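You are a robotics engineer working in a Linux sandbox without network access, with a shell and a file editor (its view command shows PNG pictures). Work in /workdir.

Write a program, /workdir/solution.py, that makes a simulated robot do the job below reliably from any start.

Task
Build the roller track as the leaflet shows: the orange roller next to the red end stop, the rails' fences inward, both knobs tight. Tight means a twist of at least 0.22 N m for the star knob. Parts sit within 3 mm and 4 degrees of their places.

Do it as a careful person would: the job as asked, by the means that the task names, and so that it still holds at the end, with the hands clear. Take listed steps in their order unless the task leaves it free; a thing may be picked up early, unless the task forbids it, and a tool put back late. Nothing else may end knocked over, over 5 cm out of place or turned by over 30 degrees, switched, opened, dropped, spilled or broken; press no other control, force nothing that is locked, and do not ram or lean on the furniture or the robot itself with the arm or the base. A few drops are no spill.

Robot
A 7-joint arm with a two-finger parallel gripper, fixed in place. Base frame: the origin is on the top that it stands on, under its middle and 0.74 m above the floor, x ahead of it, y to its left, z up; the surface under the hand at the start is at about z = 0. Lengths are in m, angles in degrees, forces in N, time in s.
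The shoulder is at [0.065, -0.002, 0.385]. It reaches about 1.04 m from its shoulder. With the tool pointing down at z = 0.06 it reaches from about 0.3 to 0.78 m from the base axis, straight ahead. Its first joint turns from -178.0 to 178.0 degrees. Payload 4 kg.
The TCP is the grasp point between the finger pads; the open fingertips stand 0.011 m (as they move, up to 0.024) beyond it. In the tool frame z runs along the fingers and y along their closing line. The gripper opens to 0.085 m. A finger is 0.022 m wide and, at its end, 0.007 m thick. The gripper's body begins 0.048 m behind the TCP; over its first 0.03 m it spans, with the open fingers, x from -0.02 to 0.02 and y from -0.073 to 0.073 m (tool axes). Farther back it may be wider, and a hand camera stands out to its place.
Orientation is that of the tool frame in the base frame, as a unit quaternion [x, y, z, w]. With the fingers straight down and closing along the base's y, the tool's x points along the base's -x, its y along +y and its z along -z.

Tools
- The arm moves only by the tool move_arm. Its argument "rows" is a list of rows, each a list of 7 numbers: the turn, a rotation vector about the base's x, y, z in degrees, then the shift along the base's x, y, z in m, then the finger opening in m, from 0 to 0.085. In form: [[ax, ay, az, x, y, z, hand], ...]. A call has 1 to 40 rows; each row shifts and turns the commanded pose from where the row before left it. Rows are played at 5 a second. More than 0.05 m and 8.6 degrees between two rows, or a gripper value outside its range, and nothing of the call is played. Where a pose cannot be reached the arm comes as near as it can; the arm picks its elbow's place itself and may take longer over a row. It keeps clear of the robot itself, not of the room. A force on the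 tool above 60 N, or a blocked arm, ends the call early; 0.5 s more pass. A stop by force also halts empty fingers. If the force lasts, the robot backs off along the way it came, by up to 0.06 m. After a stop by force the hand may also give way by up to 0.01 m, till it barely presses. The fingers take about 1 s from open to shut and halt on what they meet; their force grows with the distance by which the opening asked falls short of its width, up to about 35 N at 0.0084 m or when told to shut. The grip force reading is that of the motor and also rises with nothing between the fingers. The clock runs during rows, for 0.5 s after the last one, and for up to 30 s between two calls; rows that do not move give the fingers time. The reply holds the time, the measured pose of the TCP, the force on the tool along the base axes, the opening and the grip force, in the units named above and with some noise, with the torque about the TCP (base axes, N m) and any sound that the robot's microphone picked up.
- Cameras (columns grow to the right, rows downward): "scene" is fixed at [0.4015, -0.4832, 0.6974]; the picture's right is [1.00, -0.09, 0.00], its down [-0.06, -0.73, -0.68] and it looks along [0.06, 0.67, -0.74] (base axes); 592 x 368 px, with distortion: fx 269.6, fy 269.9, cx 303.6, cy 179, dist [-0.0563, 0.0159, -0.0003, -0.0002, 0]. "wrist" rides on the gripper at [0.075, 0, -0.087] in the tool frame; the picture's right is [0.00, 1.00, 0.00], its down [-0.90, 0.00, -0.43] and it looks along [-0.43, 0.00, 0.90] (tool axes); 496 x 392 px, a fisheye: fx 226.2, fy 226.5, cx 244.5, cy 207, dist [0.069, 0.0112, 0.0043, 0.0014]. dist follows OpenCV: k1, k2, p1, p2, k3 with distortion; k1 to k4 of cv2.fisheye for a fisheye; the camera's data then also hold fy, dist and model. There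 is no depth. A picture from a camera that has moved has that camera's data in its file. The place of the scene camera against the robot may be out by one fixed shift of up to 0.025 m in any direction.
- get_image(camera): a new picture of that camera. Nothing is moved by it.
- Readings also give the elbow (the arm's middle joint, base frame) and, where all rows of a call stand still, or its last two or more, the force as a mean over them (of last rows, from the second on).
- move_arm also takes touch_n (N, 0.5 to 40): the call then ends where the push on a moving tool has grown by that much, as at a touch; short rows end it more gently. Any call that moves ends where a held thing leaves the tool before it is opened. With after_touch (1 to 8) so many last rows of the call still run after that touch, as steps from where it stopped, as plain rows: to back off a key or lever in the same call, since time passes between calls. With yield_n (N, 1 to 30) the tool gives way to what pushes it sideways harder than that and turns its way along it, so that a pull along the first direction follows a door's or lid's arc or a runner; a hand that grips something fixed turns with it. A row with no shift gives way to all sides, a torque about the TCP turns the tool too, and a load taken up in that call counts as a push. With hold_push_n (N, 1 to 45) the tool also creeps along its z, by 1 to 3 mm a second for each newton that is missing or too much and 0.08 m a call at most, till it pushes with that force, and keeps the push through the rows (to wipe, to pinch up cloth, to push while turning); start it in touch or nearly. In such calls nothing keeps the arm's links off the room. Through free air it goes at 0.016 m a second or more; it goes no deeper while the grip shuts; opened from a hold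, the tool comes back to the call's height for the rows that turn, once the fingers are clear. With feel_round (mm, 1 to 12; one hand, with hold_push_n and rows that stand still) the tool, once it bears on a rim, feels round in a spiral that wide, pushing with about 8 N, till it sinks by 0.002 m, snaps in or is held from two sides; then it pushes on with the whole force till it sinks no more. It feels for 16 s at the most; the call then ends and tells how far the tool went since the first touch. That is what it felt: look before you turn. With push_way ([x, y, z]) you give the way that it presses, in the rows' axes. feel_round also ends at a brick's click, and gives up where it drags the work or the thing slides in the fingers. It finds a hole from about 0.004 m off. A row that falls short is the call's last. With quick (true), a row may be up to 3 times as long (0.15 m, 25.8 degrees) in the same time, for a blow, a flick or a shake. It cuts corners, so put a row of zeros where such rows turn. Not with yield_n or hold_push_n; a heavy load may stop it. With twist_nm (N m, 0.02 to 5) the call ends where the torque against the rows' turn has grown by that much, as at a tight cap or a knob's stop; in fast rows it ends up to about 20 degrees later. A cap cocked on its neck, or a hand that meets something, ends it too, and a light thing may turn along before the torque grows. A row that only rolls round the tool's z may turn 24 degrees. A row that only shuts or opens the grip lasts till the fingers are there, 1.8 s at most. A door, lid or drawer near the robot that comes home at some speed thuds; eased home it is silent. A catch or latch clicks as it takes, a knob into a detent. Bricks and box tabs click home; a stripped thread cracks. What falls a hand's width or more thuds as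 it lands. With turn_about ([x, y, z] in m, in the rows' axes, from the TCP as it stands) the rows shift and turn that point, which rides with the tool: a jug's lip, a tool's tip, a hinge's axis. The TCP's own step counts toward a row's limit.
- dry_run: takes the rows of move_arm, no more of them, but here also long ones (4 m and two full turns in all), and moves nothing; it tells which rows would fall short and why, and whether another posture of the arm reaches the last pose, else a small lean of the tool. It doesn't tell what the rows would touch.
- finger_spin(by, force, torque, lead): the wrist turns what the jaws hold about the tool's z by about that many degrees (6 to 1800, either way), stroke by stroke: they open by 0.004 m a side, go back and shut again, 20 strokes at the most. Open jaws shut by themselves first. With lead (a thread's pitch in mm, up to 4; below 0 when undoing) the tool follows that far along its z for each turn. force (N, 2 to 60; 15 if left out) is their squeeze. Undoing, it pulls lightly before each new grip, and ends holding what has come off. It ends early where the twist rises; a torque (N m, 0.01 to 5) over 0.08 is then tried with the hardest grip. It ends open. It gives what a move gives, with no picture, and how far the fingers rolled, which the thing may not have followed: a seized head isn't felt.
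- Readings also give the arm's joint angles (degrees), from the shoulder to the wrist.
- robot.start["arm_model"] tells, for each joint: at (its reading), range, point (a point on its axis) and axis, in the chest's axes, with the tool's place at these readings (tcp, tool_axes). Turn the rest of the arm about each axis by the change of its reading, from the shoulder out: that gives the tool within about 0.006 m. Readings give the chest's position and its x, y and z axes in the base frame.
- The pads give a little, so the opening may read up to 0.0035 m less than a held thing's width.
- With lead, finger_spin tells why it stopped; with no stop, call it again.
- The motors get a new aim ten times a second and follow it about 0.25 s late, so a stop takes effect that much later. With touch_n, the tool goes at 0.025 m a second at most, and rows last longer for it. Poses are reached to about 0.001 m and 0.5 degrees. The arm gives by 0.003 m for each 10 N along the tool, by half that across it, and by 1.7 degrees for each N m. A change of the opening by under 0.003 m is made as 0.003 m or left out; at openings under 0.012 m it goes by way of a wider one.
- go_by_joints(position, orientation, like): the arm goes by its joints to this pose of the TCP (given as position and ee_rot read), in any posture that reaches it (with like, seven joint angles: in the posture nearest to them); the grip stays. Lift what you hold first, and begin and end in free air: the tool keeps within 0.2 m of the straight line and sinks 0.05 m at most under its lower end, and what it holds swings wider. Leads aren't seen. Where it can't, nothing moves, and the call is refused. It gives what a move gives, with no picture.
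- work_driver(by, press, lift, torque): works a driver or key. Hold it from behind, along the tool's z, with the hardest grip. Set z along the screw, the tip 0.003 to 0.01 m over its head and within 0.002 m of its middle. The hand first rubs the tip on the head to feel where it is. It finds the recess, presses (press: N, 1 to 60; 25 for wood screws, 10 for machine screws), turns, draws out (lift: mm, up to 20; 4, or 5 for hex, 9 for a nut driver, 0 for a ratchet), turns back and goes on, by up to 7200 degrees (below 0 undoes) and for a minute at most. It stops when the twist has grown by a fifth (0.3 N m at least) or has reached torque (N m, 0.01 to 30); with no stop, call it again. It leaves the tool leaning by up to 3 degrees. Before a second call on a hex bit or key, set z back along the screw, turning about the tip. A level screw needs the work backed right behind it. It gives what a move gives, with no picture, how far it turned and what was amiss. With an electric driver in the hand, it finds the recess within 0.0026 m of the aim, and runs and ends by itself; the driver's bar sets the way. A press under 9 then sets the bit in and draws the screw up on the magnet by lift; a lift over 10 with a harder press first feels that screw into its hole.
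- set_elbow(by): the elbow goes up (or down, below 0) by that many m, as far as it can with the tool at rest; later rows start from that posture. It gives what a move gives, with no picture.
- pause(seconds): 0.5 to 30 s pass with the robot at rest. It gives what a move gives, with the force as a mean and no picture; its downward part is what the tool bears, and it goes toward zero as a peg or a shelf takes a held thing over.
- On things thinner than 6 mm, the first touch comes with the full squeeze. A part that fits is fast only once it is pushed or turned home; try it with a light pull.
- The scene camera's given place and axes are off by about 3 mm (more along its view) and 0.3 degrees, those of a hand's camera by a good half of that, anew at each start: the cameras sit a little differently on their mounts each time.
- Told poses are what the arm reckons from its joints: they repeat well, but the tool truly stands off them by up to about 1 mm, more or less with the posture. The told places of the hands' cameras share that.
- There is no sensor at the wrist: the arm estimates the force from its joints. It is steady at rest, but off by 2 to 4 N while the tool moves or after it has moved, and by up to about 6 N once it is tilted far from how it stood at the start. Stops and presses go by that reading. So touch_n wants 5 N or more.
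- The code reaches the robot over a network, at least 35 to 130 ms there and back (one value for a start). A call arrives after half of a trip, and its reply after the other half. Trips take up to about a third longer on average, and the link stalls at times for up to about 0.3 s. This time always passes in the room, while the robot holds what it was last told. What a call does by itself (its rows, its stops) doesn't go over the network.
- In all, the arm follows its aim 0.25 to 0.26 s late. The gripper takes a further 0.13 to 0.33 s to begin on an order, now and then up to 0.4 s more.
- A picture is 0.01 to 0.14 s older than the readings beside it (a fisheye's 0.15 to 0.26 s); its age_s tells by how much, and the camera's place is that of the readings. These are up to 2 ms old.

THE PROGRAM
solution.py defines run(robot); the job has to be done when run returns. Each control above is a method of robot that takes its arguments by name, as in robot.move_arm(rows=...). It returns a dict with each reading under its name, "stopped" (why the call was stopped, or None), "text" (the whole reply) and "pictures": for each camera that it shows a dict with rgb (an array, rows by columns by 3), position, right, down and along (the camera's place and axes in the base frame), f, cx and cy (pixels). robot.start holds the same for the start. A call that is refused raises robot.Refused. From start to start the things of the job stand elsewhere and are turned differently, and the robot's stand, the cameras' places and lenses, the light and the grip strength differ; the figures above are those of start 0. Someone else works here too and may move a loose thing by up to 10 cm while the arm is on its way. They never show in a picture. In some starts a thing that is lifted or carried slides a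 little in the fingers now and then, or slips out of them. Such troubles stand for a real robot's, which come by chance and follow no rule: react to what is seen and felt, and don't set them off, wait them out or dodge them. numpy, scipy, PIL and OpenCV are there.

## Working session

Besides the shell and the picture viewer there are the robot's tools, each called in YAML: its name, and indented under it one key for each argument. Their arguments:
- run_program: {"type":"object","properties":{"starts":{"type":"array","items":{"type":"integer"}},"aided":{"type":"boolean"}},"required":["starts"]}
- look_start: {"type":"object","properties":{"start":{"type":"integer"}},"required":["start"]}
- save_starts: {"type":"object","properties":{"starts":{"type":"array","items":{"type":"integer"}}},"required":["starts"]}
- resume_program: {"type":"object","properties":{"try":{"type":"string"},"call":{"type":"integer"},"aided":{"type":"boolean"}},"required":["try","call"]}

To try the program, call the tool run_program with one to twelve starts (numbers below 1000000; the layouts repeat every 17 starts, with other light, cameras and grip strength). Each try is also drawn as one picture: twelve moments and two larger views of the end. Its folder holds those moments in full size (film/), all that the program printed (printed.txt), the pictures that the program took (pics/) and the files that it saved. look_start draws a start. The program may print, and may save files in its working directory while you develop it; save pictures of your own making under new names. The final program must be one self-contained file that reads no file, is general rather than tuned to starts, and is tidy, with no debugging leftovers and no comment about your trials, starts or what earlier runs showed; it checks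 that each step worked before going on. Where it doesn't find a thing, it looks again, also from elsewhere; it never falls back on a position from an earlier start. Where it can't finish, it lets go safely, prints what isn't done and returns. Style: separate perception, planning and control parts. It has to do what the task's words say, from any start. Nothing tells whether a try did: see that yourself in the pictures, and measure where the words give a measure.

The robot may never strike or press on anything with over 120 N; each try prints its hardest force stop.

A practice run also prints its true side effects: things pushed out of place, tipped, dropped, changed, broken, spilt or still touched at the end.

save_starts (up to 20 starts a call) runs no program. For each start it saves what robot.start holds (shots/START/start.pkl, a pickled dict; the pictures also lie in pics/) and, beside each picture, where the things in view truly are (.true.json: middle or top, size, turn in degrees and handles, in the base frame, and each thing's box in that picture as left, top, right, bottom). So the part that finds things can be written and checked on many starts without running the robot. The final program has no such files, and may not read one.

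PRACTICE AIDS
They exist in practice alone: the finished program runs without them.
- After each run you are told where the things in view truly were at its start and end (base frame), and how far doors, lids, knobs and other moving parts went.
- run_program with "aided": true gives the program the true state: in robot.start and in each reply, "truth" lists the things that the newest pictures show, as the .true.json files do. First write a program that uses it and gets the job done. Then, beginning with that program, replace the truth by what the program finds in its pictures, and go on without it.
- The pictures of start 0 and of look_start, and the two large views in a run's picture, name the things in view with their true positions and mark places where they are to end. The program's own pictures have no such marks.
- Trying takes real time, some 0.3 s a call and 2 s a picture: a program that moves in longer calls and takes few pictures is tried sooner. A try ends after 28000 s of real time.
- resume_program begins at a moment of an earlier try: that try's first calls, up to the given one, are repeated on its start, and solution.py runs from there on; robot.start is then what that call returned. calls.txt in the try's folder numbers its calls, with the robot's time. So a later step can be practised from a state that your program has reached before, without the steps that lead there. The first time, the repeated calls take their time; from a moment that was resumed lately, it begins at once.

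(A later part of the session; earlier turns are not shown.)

run_program:
  starts: [307,308,313,314,315,316,317,319,320,322]

```text
start 307: the program ran to its end; ended at 590 s after 359 calls; force stops 0; side effects: none; picture: runs/045_start307/film.png
truly, at the start (base frame, m): steel roller middle [0.28, 0.587, 0.019], turned -90.0 degrees; steel roller middle [0.28, 0.363, 0.019], turned -90.0 degrees; steel roller middle [0.28, 0.475, 0.019], turned -90.0 degrees; steel roller middle [0.28, 0.419, 0.019], turned -90.0 degrees; brake roller middle [0.28, 0.531, 0.019], turned -90.0 degrees; guide rail middle [0.298, -0.07, 0.013], turned 2.0 degrees; guide rail middle [0.3, -0.156, 0.013], turned -1.0 degrees; star knob middle [0.26, -0.322, 0.02], turned 6.0 degrees; star knob middle [0.531, -0.177, 0.02], turned 26.0 degrees; leaflet middle [0.528, 0.236, 0.133], turned -88.0 degrees; track frame middle [0.28, 0.15, 0.039], turned -90.0 degrees
truly, at the end (base frame, m): steel roller middle [0.281, 0.157, 0.038], turned -90.0 degrees; steel roller middle [0.279, 0.269, 0.038], turned -90.0 degrees; steel roller middle [0.28, 0.102, 0.038], turned -90.0 degrees; steel roller middle [0.28, 0.213, 0.038], turned -90.0 degrees; brake roller middle [0.28, 0.046, 0.038], turned -90.0 degrees; guide rail middle [0.378, 0.15, 0.059], turned -90.0 degrees; guide rail middle [0.181, 0.15, 0.059], turned 90.0 degrees; star knob middle [0.383, 0.15, 0.068], turned 74.0 degrees; star knob middle [0.177, 0.15, 0.068], turned 101.0 degrees; leaflet middle [0.528, 0.236, 0.133], turned -88.0 degrees; track frame middle [0.28, 0.15, 0.039], turned -90.0 degrees
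The roller track is built.

start 308: the program ran to its end; ended at 525 s after 324 calls; force stops 0; side effects: none; picture: runs/045_start308/film.png
truly, at the start (base frame, m): steel roller middle [0.28, 0.687, 0.019], turned -90.0 degrees; steel roller middle [0.28, 0.463, 0.019], turned -90.0 degrees; steel roller middle [0.28, 0.575, 0.019], turned -90.0 degrees; steel roller middle [0.28, 0.519, 0.019], turned -90.0 degrees; brake roller middle [0.28, 0.631, 0.019], turned -90.0 degrees; guide rail middle [0.372, 0.046, 0.013], turned -3.0 degrees; guide rail middle [0.298, -0.024, 0.013], turned 1.0 degrees; star knob middle [0.274, -0.17, 0.02], turned -96.0 degrees; star knob middle [0.468, -0.126, 0.02], turned -19.0 degrees; track frame middle [0.28, 0.25, 0.039], turned -90.0 degrees
truly, at the end (base frame, m): steel roller middle [0.28, 0.259, 0.038], turned -90.0 degrees; steel roller middle [0.28, 0.37, 0.038], turned -90.0 degrees; steel roller middle [0.28, 0.202, 0.038], turned -90.0 degrees; steel roller middle [0.281, 0.314, 0.038], turned -90.0 degrees; brake roller middle [0.28, 0.147, 0.038], turned -90.0 degrees; guide rail middle [0.181, 0.251, 0.059], turned 90.0 degrees; guide rail middle [0.378, 0.25, 0.059], turned -90.0 degrees; star knob middle [0.177, 0.25, 0.068], turned -6.0 degrees; star knob middle [0.383, 0.25, 0.068], turned 25.0 degrees; track frame middle [0.28, 0.25, 0.039], turned -90.0 degrees; leaflet middle [0.582, 0.389, 0.133], turned -80.0 degrees
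The roller track is built.

start 313: the program ran to its end; ended at 663 s after 392 calls; force stops 0; side effects: none; picture: runs/045_start313/film.png
truly, at the start (base frame, m): steel roller middle [0.33, 0.537, 0.019], turned -90.0 degrees; steel roller middle [0.33, 0.313, 0.019], turned -90.0 degrees; steel roller middle [0.33, 0.425, 0.019], turned -90.0 degrees; steel roller middle [0.33, 0.369, 0.019], turned -90.0 degrees; brake roller middle [0.33, 0.481, 0.019], turned -90.0 degrees; guide rail middle [0.322, -0.114, 0.013], turned 7.0 degrees; guide rail middle [0.377, -0.223, 0.013], turned 17.0 degrees; star knob middle [0.189, -0.304, 0.02], turned -11.0 degrees; star knob middle [0.315, -0.33, 0.02], turned -94.0 degrees; leaflet middle [0.62, 0.179, 0.133], turned -79.0 degrees; track frame middle [0.33, 0.1, 0.039], turned -90.0 degrees
truly, at the end (base frame, m): steel roller middle [0.33, 0.052, 0.038], turned -90.0 degrees; steel roller middle [0.33, 0.219, 0.038], turned -90.0 degrees; steel roller middle [0.329, 0.108, 0.038], turned -90.0 degrees; steel roller middle [0.33, 0.165, 0.038], turned -90.0 degrees; brake roller middle [0.331, -0.004, 0.038], turned -90.0 degrees; guide rail middle [0.429, 0.1, 0.059], turned -90.0 degrees; guide rail middle [0.23, 0.101, 0.059], turned 90.0 degrees; star knob middle [0.433, 0.1, 0.068], turned 64.0 degrees; star knob middle [0.227, 0.1, 0.068], turned -27.0 degrees; track frame middle [0.33, 0.1, 0.039], turned -90.0 degrees; leaflet middle [0.62, 0.179, 0.133], turned -79.0 degrees
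Setback: the knob slipped out of the fingers
The roller track is built.

start 314: the program ran to its end; ended at 525 s after 324 calls; force stops 0; side effects: none; picture: runs/045_start314/film.png
truly, at the start (base frame, m): steel roller middle [0.33, 0.737, 0.019], turned -90.0 degrees; steel roller middle [0.33, 0.513, 0.019], turned -90.0 degrees; steel roller middle [0.33, 0.625, 0.019], turned -90.0 degrees; steel roller middle [0.33, 0.569, 0.019], turned -90.0 degrees; brake roller middle [0.33, 0.681, 0.019], turned -90.0 degrees; guide rail middle [0.333, 0.096, 0.013], turned -5.0 degrees; guide rail middle [0.294, -0.033, 0.013], turned 3.0 degrees; star knob middle [0.256, -0.191, 0.02], turned -147.0 degrees; star knob middle [0.393, -0.116, 0.02], turned 37.0 degrees; leaflet middle [0.595, 0.246, 0.133], turned -92.0 degrees; track frame middle [0.33, 0.3, 0.039], turned -90.0 degrees
truly, at the end (base frame, m): steel roller middle [0.33, 0.308, 0.038], turned -90.0 degrees; steel roller middle [0.331, 0.42, 0.038], turned -90.0 degrees; steel roller middle [0.331, 0.251, 0.038], turned -90.0 degrees; steel roller middle [0.33, 0.363, 0.038], turned -90.0 degrees; brake roller middle [0.33, 0.196, 0.038], turned -90.0 degrees; guide rail middle [0.231, 0.3, 0.059], turned 90.0 degrees; guide rail middle [0.43, 0.299, 0.059], turned -90.0 degrees; star knob middle [0.227, 0.3, 0.068], turned -71.0 degrees; star knob middle [0.433, 0.3, 0.068], turned 87.0 degrees; leaflet middle [0.595, 0.246, 0.133], turned -92.0 degrees; track frame middle [0.33, 0.3, 0.039], turned -90.0 degrees
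The roller track is built.

start 315: the program ran to its end; ended at 664 s after 400 calls; force stops 0; side effects: none; picture: runs/045_start315/film.png
truly, at the start (base frame, m): steel roller middle [0.33, 0.587, 0.019], turned -90.0 degrees; steel roller middle [0.33, 0.363, 0.019], turned -90.0 degrees; steel roller middle [0.33, 0.475, 0.019], turned -90.0 degrees; steel roller middle [0.33, 0.419, 0.019], turned -90.0 degrees; brake roller middle [0.33, 0.531, 0.019], turned -90.0 degrees; guide rail middle [0.299, -0.07, 0.013], turned 10.0 degrees; guide rail middle [0.393, -0.187, 0.013], turned -14.0 degrees; star knob middle [0.153, -0.342, 0.02], turned 101.0 degrees; star knob middle [0.36, -0.35, 0.02], turned 175.0 degrees; leaflet middle [0.649, 0.141, 0.133], turned -82.0 degrees; track frame middle [0.33, 0.15, 0.039], turned -90.0 degrees
truly, at the end (base frame, m): steel roller middle [0.33, 0.102, 0.038], turned -90.0 degrees; steel roller middle [0.331, 0.271, 0.038], turned -90.0 degrees; steel roller middle [0.331, 0.157, 0.038], turned -90.0 degrees; steel roller middle [0.33, 0.215, 0.038], turned -90.0 degrees; brake roller middle [0.33, 0.046, 0.038], turned -90.0 degrees; guide rail middle [0.23, 0.15, 0.059], turned 90.0 degrees; guide rail middle [0.429, 0.15, 0.059], turned -90.0 degrees; star knob middle [0.433, 0.15, 0.068], turned -169.0 degrees; star knob middle [0.227, 0.15, 0.068], turned -89.0 degrees; track frame middle [0.33, 0.15, 0.039], turned -90.0 degrees; leaflet middle [0.649, 0.141, 0.133], turned -82.0 degrees
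Setback: the knob slipped out of the fingers
The roller track is built.

start 316: the program ran to its end; ended at 584 s after 347 calls; force stops 0; side effects: none; picture: runs/045_start316/film.png
truly, at the start (base frame, m): steel roller middle [0.33, 0.637, 0.019], turned -90.0 degrees; steel roller middle [0.33, 0.413, 0.019], turned -90.0 degrees; steel roller middle [0.33, 0.525, 0.019], turned -90.0 degrees; steel roller middle [0.33, 0.469, 0.019], turned -90.0 degrees; brake roller middle [0.33, 0.581, 0.019], turned -90.0 degrees; guide rail middle [0.276, -0.036, 0.013], turned -1.0 degrees; guide rail middle [0.349, -0.099, 0.013], turned -2.0 degrees; star knob middle [0.282, -0.17, 0.02], turned -129.0 degrees; star knob middle [0.525, -0.213, 0.02], turned -48.0 degrees; track frame middle [0.33, 0.2, 0.039], turned -90.0 degrees; leaflet middle [0.628, 0.257, 0.133], turned -96.0 degrees
truly, at the end (base frame, m): steel roller middle [0.33, 0.208, 0.038], turned -90.0 degrees; steel roller middle [0.33, 0.321, 0.038], turned -90.0 degrees; steel roller middle [0.33, 0.153, 0.038], turned -90.0 degrees; steel roller middle [0.33, 0.263, 0.038], turned -90.0 degrees; brake roller middle [0.329, 0.097, 0.038], turned -90.0 degrees; guide rail middle [0.428, 0.2, 0.059], turned -90.0 degrees; guide rail middle [0.231, 0.201, 0.059], turned 90.0 degrees; star knob middle [0.433, 0.2, 0.068], turned -103.0 degrees; star knob middle [0.227, 0.2, 0.068], turned 34.0 degrees; track frame middle [0.33, 0.2, 0.039], turned -90.0 degrees; leaflet middle [0.628, 0.257, 0.133], turned -96.0 degrees
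Setback: the rail is not where it was seen
The roller track is built.

start 317: the program ran to its end; ended at 566 s after 359 calls; force stops 0; side effects: none; picture: runs/045_start317/film.png
truly, at the start (base frame, m): steel roller middle [0.33, 0.537, 0.019], turned -90.0 degrees; steel roller middle [0.33, 0.313, 0.019], turned -90.0 degrees; steel roller middle [0.33, 0.425, 0.019], turned -90.0 degrees; steel roller middle [0.33, 0.369, 0.019], turned -90.0 degrees; brake roller middle [0.33, 0.481, 0.019], turned -90.0 degrees; guide rail middle [0.304, -0.129, 0.013], turned -179.0 degrees; guide rail middle [0.415, -0.206, 0.013], turned -6.0 degrees; star knob middle [0.203, -0.228, 0.02], turned 177.0 degrees; star knob middle [0.306, -0.354, 0.02], turned 79.0 degrees; track frame middle [0.33, 0.1, 0.039], turned -90.0 degrees
truly, at the end (base frame, m): steel roller middle [0.33, 0.108, 0.038], turned -90.0 degrees; steel roller middle [0.33, 0.221, 0.038], turned -90.0 degrees; steel roller middle [0.33, 0.053, 0.038], turned -90.0 degrees; steel roller middle [0.331, 0.164, 0.038], turned -90.0 degrees; brake roller middle [0.329, -0.004, 0.038], turned -90.0 degrees; guide rail middle [0.428, 0.1, 0.059], turned -90.0 degrees; guide rail middle [0.231, 0.101, 0.059], turned 90.0 degrees; star knob middle [0.433, 0.1, 0.068], turned -120.0 degrees; star knob middle [0.227, 0.1, 0.068], turned 135.0 degrees; track frame middle [0.33, 0.1, 0.039], turned -90.0 degrees; leaflet middle [0.634, 0.097, 0.133], turned -94.0 degrees
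The roller track is built.

start 319: the program ran to its end; ended at 577 s after 347 calls; force stops 0; side effects: none; picture: runs/045_start319/film.png
truly, at the start (base frame, m): steel roller middle [0.33, 0.637, 0.019], turned -90.0 degrees; steel roller middle [0.33, 0.413, 0.019], turned -90.0 degrees; steel roller middle [0.33, 0.525, 0.019], turned -90.0 degrees; steel roller middle [0.33, 0.469, 0.019], turned -90.0 degrees; brake roller middle [0.33, 0.581, 0.019], turned -90.0 degrees; guide rail middle [0.293, 0.003, 0.013], turned -3.0 degrees; guide rail middle [0.26, -0.117, 0.013], turned -13.0 degrees; star knob middle [0.249, -0.235, 0.02], turned 174.0 degrees; star knob middle [0.312, -0.22, 0.02], turned 110.0 degrees; track frame middle [0.33, 0.2, 0.039], turned -90.0 degrees; leaflet middle [0.581, 0.273, 0.133], turned -95.0 degrees
truly, at the end (base frame, m): steel roller middle [0.33, 0.207, 0.038], turned -90.0 degrees; steel roller middle [0.33, 0.319, 0.038], turned -90.0 degrees; steel roller middle [0.33, 0.152, 0.038], turned -90.0 degrees; steel roller middle [0.33, 0.265, 0.038], turned -90.0 degrees; brake roller middle [0.33, 0.097, 0.038], turned -90.0 degrees; guide rail middle [0.429, 0.201, 0.059], turned -90.0 degrees; guide rail middle [0.231, 0.201, 0.059], turned 90.0 degrees; star knob middle [0.433, 0.2, 0.068], turned -107.0 degrees; star knob middle [0.227, 0.2, 0.068], turned -141.0 degrees; leaflet middle [0.581, 0.273, 0.133], turned -95.0 degrees; track frame middle [0.33, 0.2, 0.039], turned -90.0 degrees
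Setback: the rail is not where it was seen
The roller track is built.

start 320: the program ran to its end; ended at 612 s after 360 calls; force stops 0; side effects: none; picture: runs/045_start320/film.png
truly, at the start (base frame, m): steel roller middle [0.33, 0.737, 0.019], turned -90.0 degrees; steel roller middle [0.33, 0.513, 0.019], turned -90.0 degrees; steel roller middle [0.33, 0.625, 0.019], turned -90.0 degrees; steel roller middle [0.33, 0.569, 0.019], turned -90.0 degrees; brake roller middle [0.33, 0.681, 0.019], turned -90.0 degrees; guide rail middle [0.29, 0.108, 0.013], turned 2.0 degrees; guide rail middle [0.424, -0.028, 0.013], turned -27.0 degrees; star knob middle [0.288, -0.17, 0.02], turned -59.0 degrees; star knob middle [0.423, -0.155, 0.02], turned -138.0 degrees; leaflet middle [0.635, 0.377, 0.133], turned -85.0 degrees; track frame middle [0.33, 0.3, 0.039], turned -90.0 degrees
truly, at the end (base frame, m): steel roller middle [0.33, 0.308, 0.038], turned -90.0 degrees; steel roller middle [0.33, 0.419, 0.038], turned -90.0 degrees; steel roller middle [0.33, 0.253, 0.038], turned -90.0 degrees; steel roller middle [0.33, 0.364, 0.038], turned -90.0 degrees; brake roller middle [0.33, 0.196, 0.038], turned -90.0 degrees; guide rail middle [0.429, 0.3, 0.059], turned -90.0 degrees; guide rail middle [0.232, 0.301, 0.059], turned 90.0 degrees; star knob middle [0.227, 0.3, 0.068], turned 45.0 degrees; star knob middle [0.433, 0.3, 0.068], turned -100.0 degrees; track frame middle [0.33, 0.3, 0.039], turned -90.0 degrees; leaflet middle [0.635, 0.377, 0.133], turned -85.0 degrees
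Setback: the knob is not where it was seen
The roller track is built.

start 322: the program ran to its end; ended at 611 s after 374 calls; force stops 0; side effects: none; picture: runs/045_start322/film.png
truly, at the start (base frame, m): steel roller middle [0.33, 0.587, 0.019], turned -90.0 degrees; steel roller middle [0.33, 0.363, 0.019], turned -90.0 degrees; steel roller middle [0.33, 0.475, 0.019], turned -90.0 degrees; steel roller middle [0.33, 0.419, 0.019], turned -90.0 degrees; brake roller middle [0.33, 0.531, 0.019], turned -90.0 degrees; guide rail middle [0.275, -0.077, 0.013], turned -175.0 degrees; guide rail middle [0.32, -0.148, 0.013], turned -3.0 degrees; star knob middle [0.231, -0.304, 0.02], turned 112.0 degrees; star knob middle [0.436, -0.244, 0.02], turned 29.0 degrees
truly, at the end (base frame, m): steel roller middle [0.329, 0.16, 0.038], turned -91.0 degrees; steel roller middle [0.33, 0.271, 0.038], turned -91.0 degrees; steel roller middle [0.328, 0.104, 0.038], turned -91.0 degrees; steel roller middle [0.329, 0.215, 0.038], turned -91.0 degrees; brake roller middle [0.328, 0.048, 0.038], turned -91.0 degrees; guide rail middle [0.427, 0.15, 0.059], turned -91.0 degrees; guide rail middle [0.23, 0.154, 0.059], turned 89.0 degrees; star knob middle [0.225, 0.153, 0.068], turned -152.0 degrees; star knob middle [0.431, 0.15, 0.068], turned 68.0 degrees; track frame middle [0.328, 0.152, 0.039], turned -91.0 degrees; leaflet middle [0.626, 0.1, 0.133], turned -96.0 degrees
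The roller track is built.
```

View /workdir/runs/045_start322/film.png

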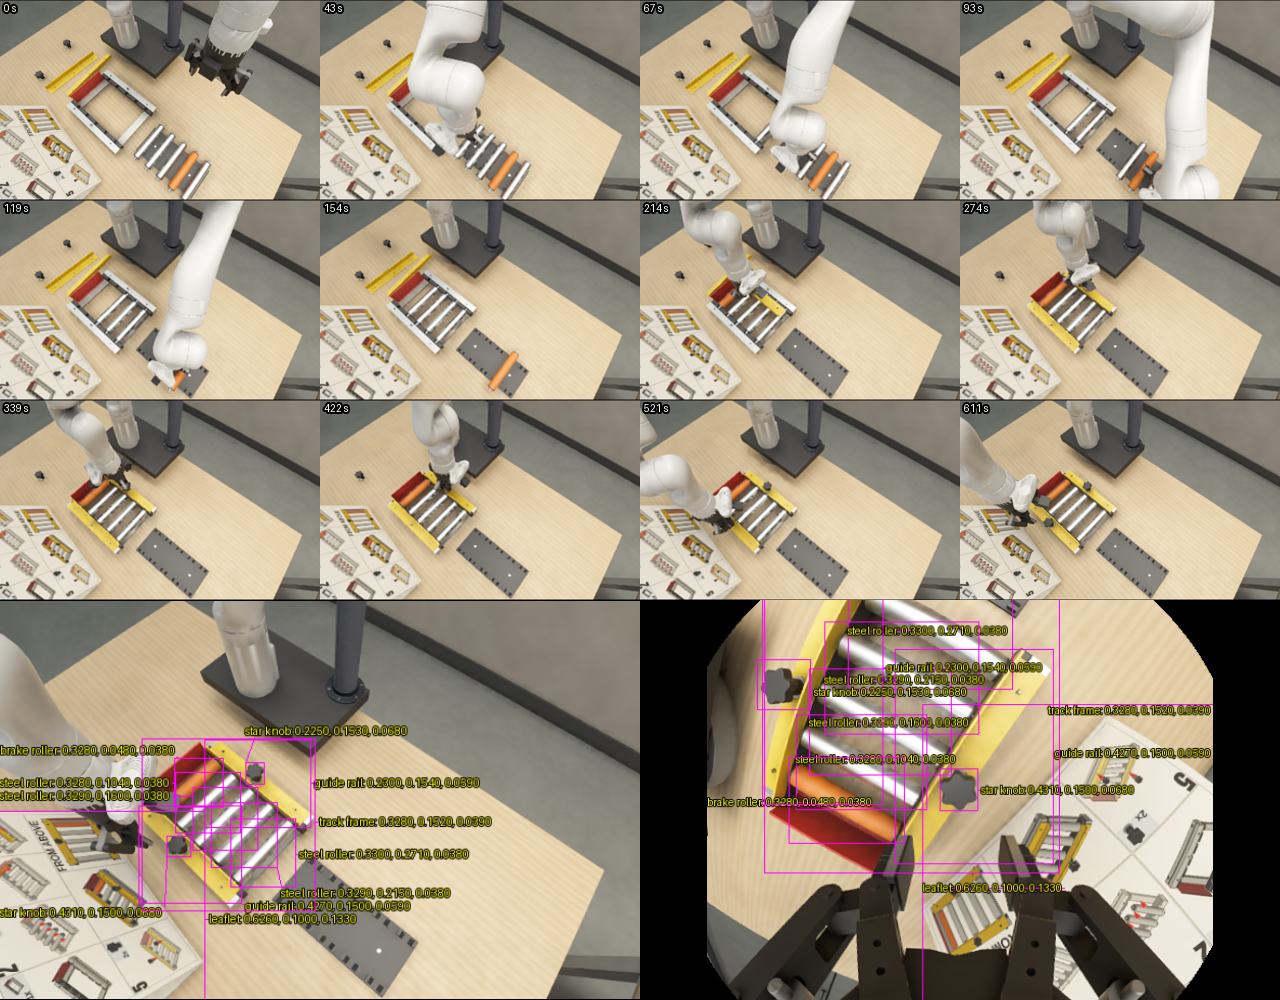

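```bash
cd /workdir; md5sum solution.py runs/045_start322/solution.py; grep -n "print(\|[^_]open(\|pickle\|truth" solution.py
```

```text
695b0304cfe1189d97e5280db3bad139  solution.py
695b0304cfe1189d97e5280db3bad139  runs/045_start322/solution.py
2006:                print("Setback:", setback)
2018:        print("Not done: " + ", ".join(left) if left else "The roller track is built.")
```

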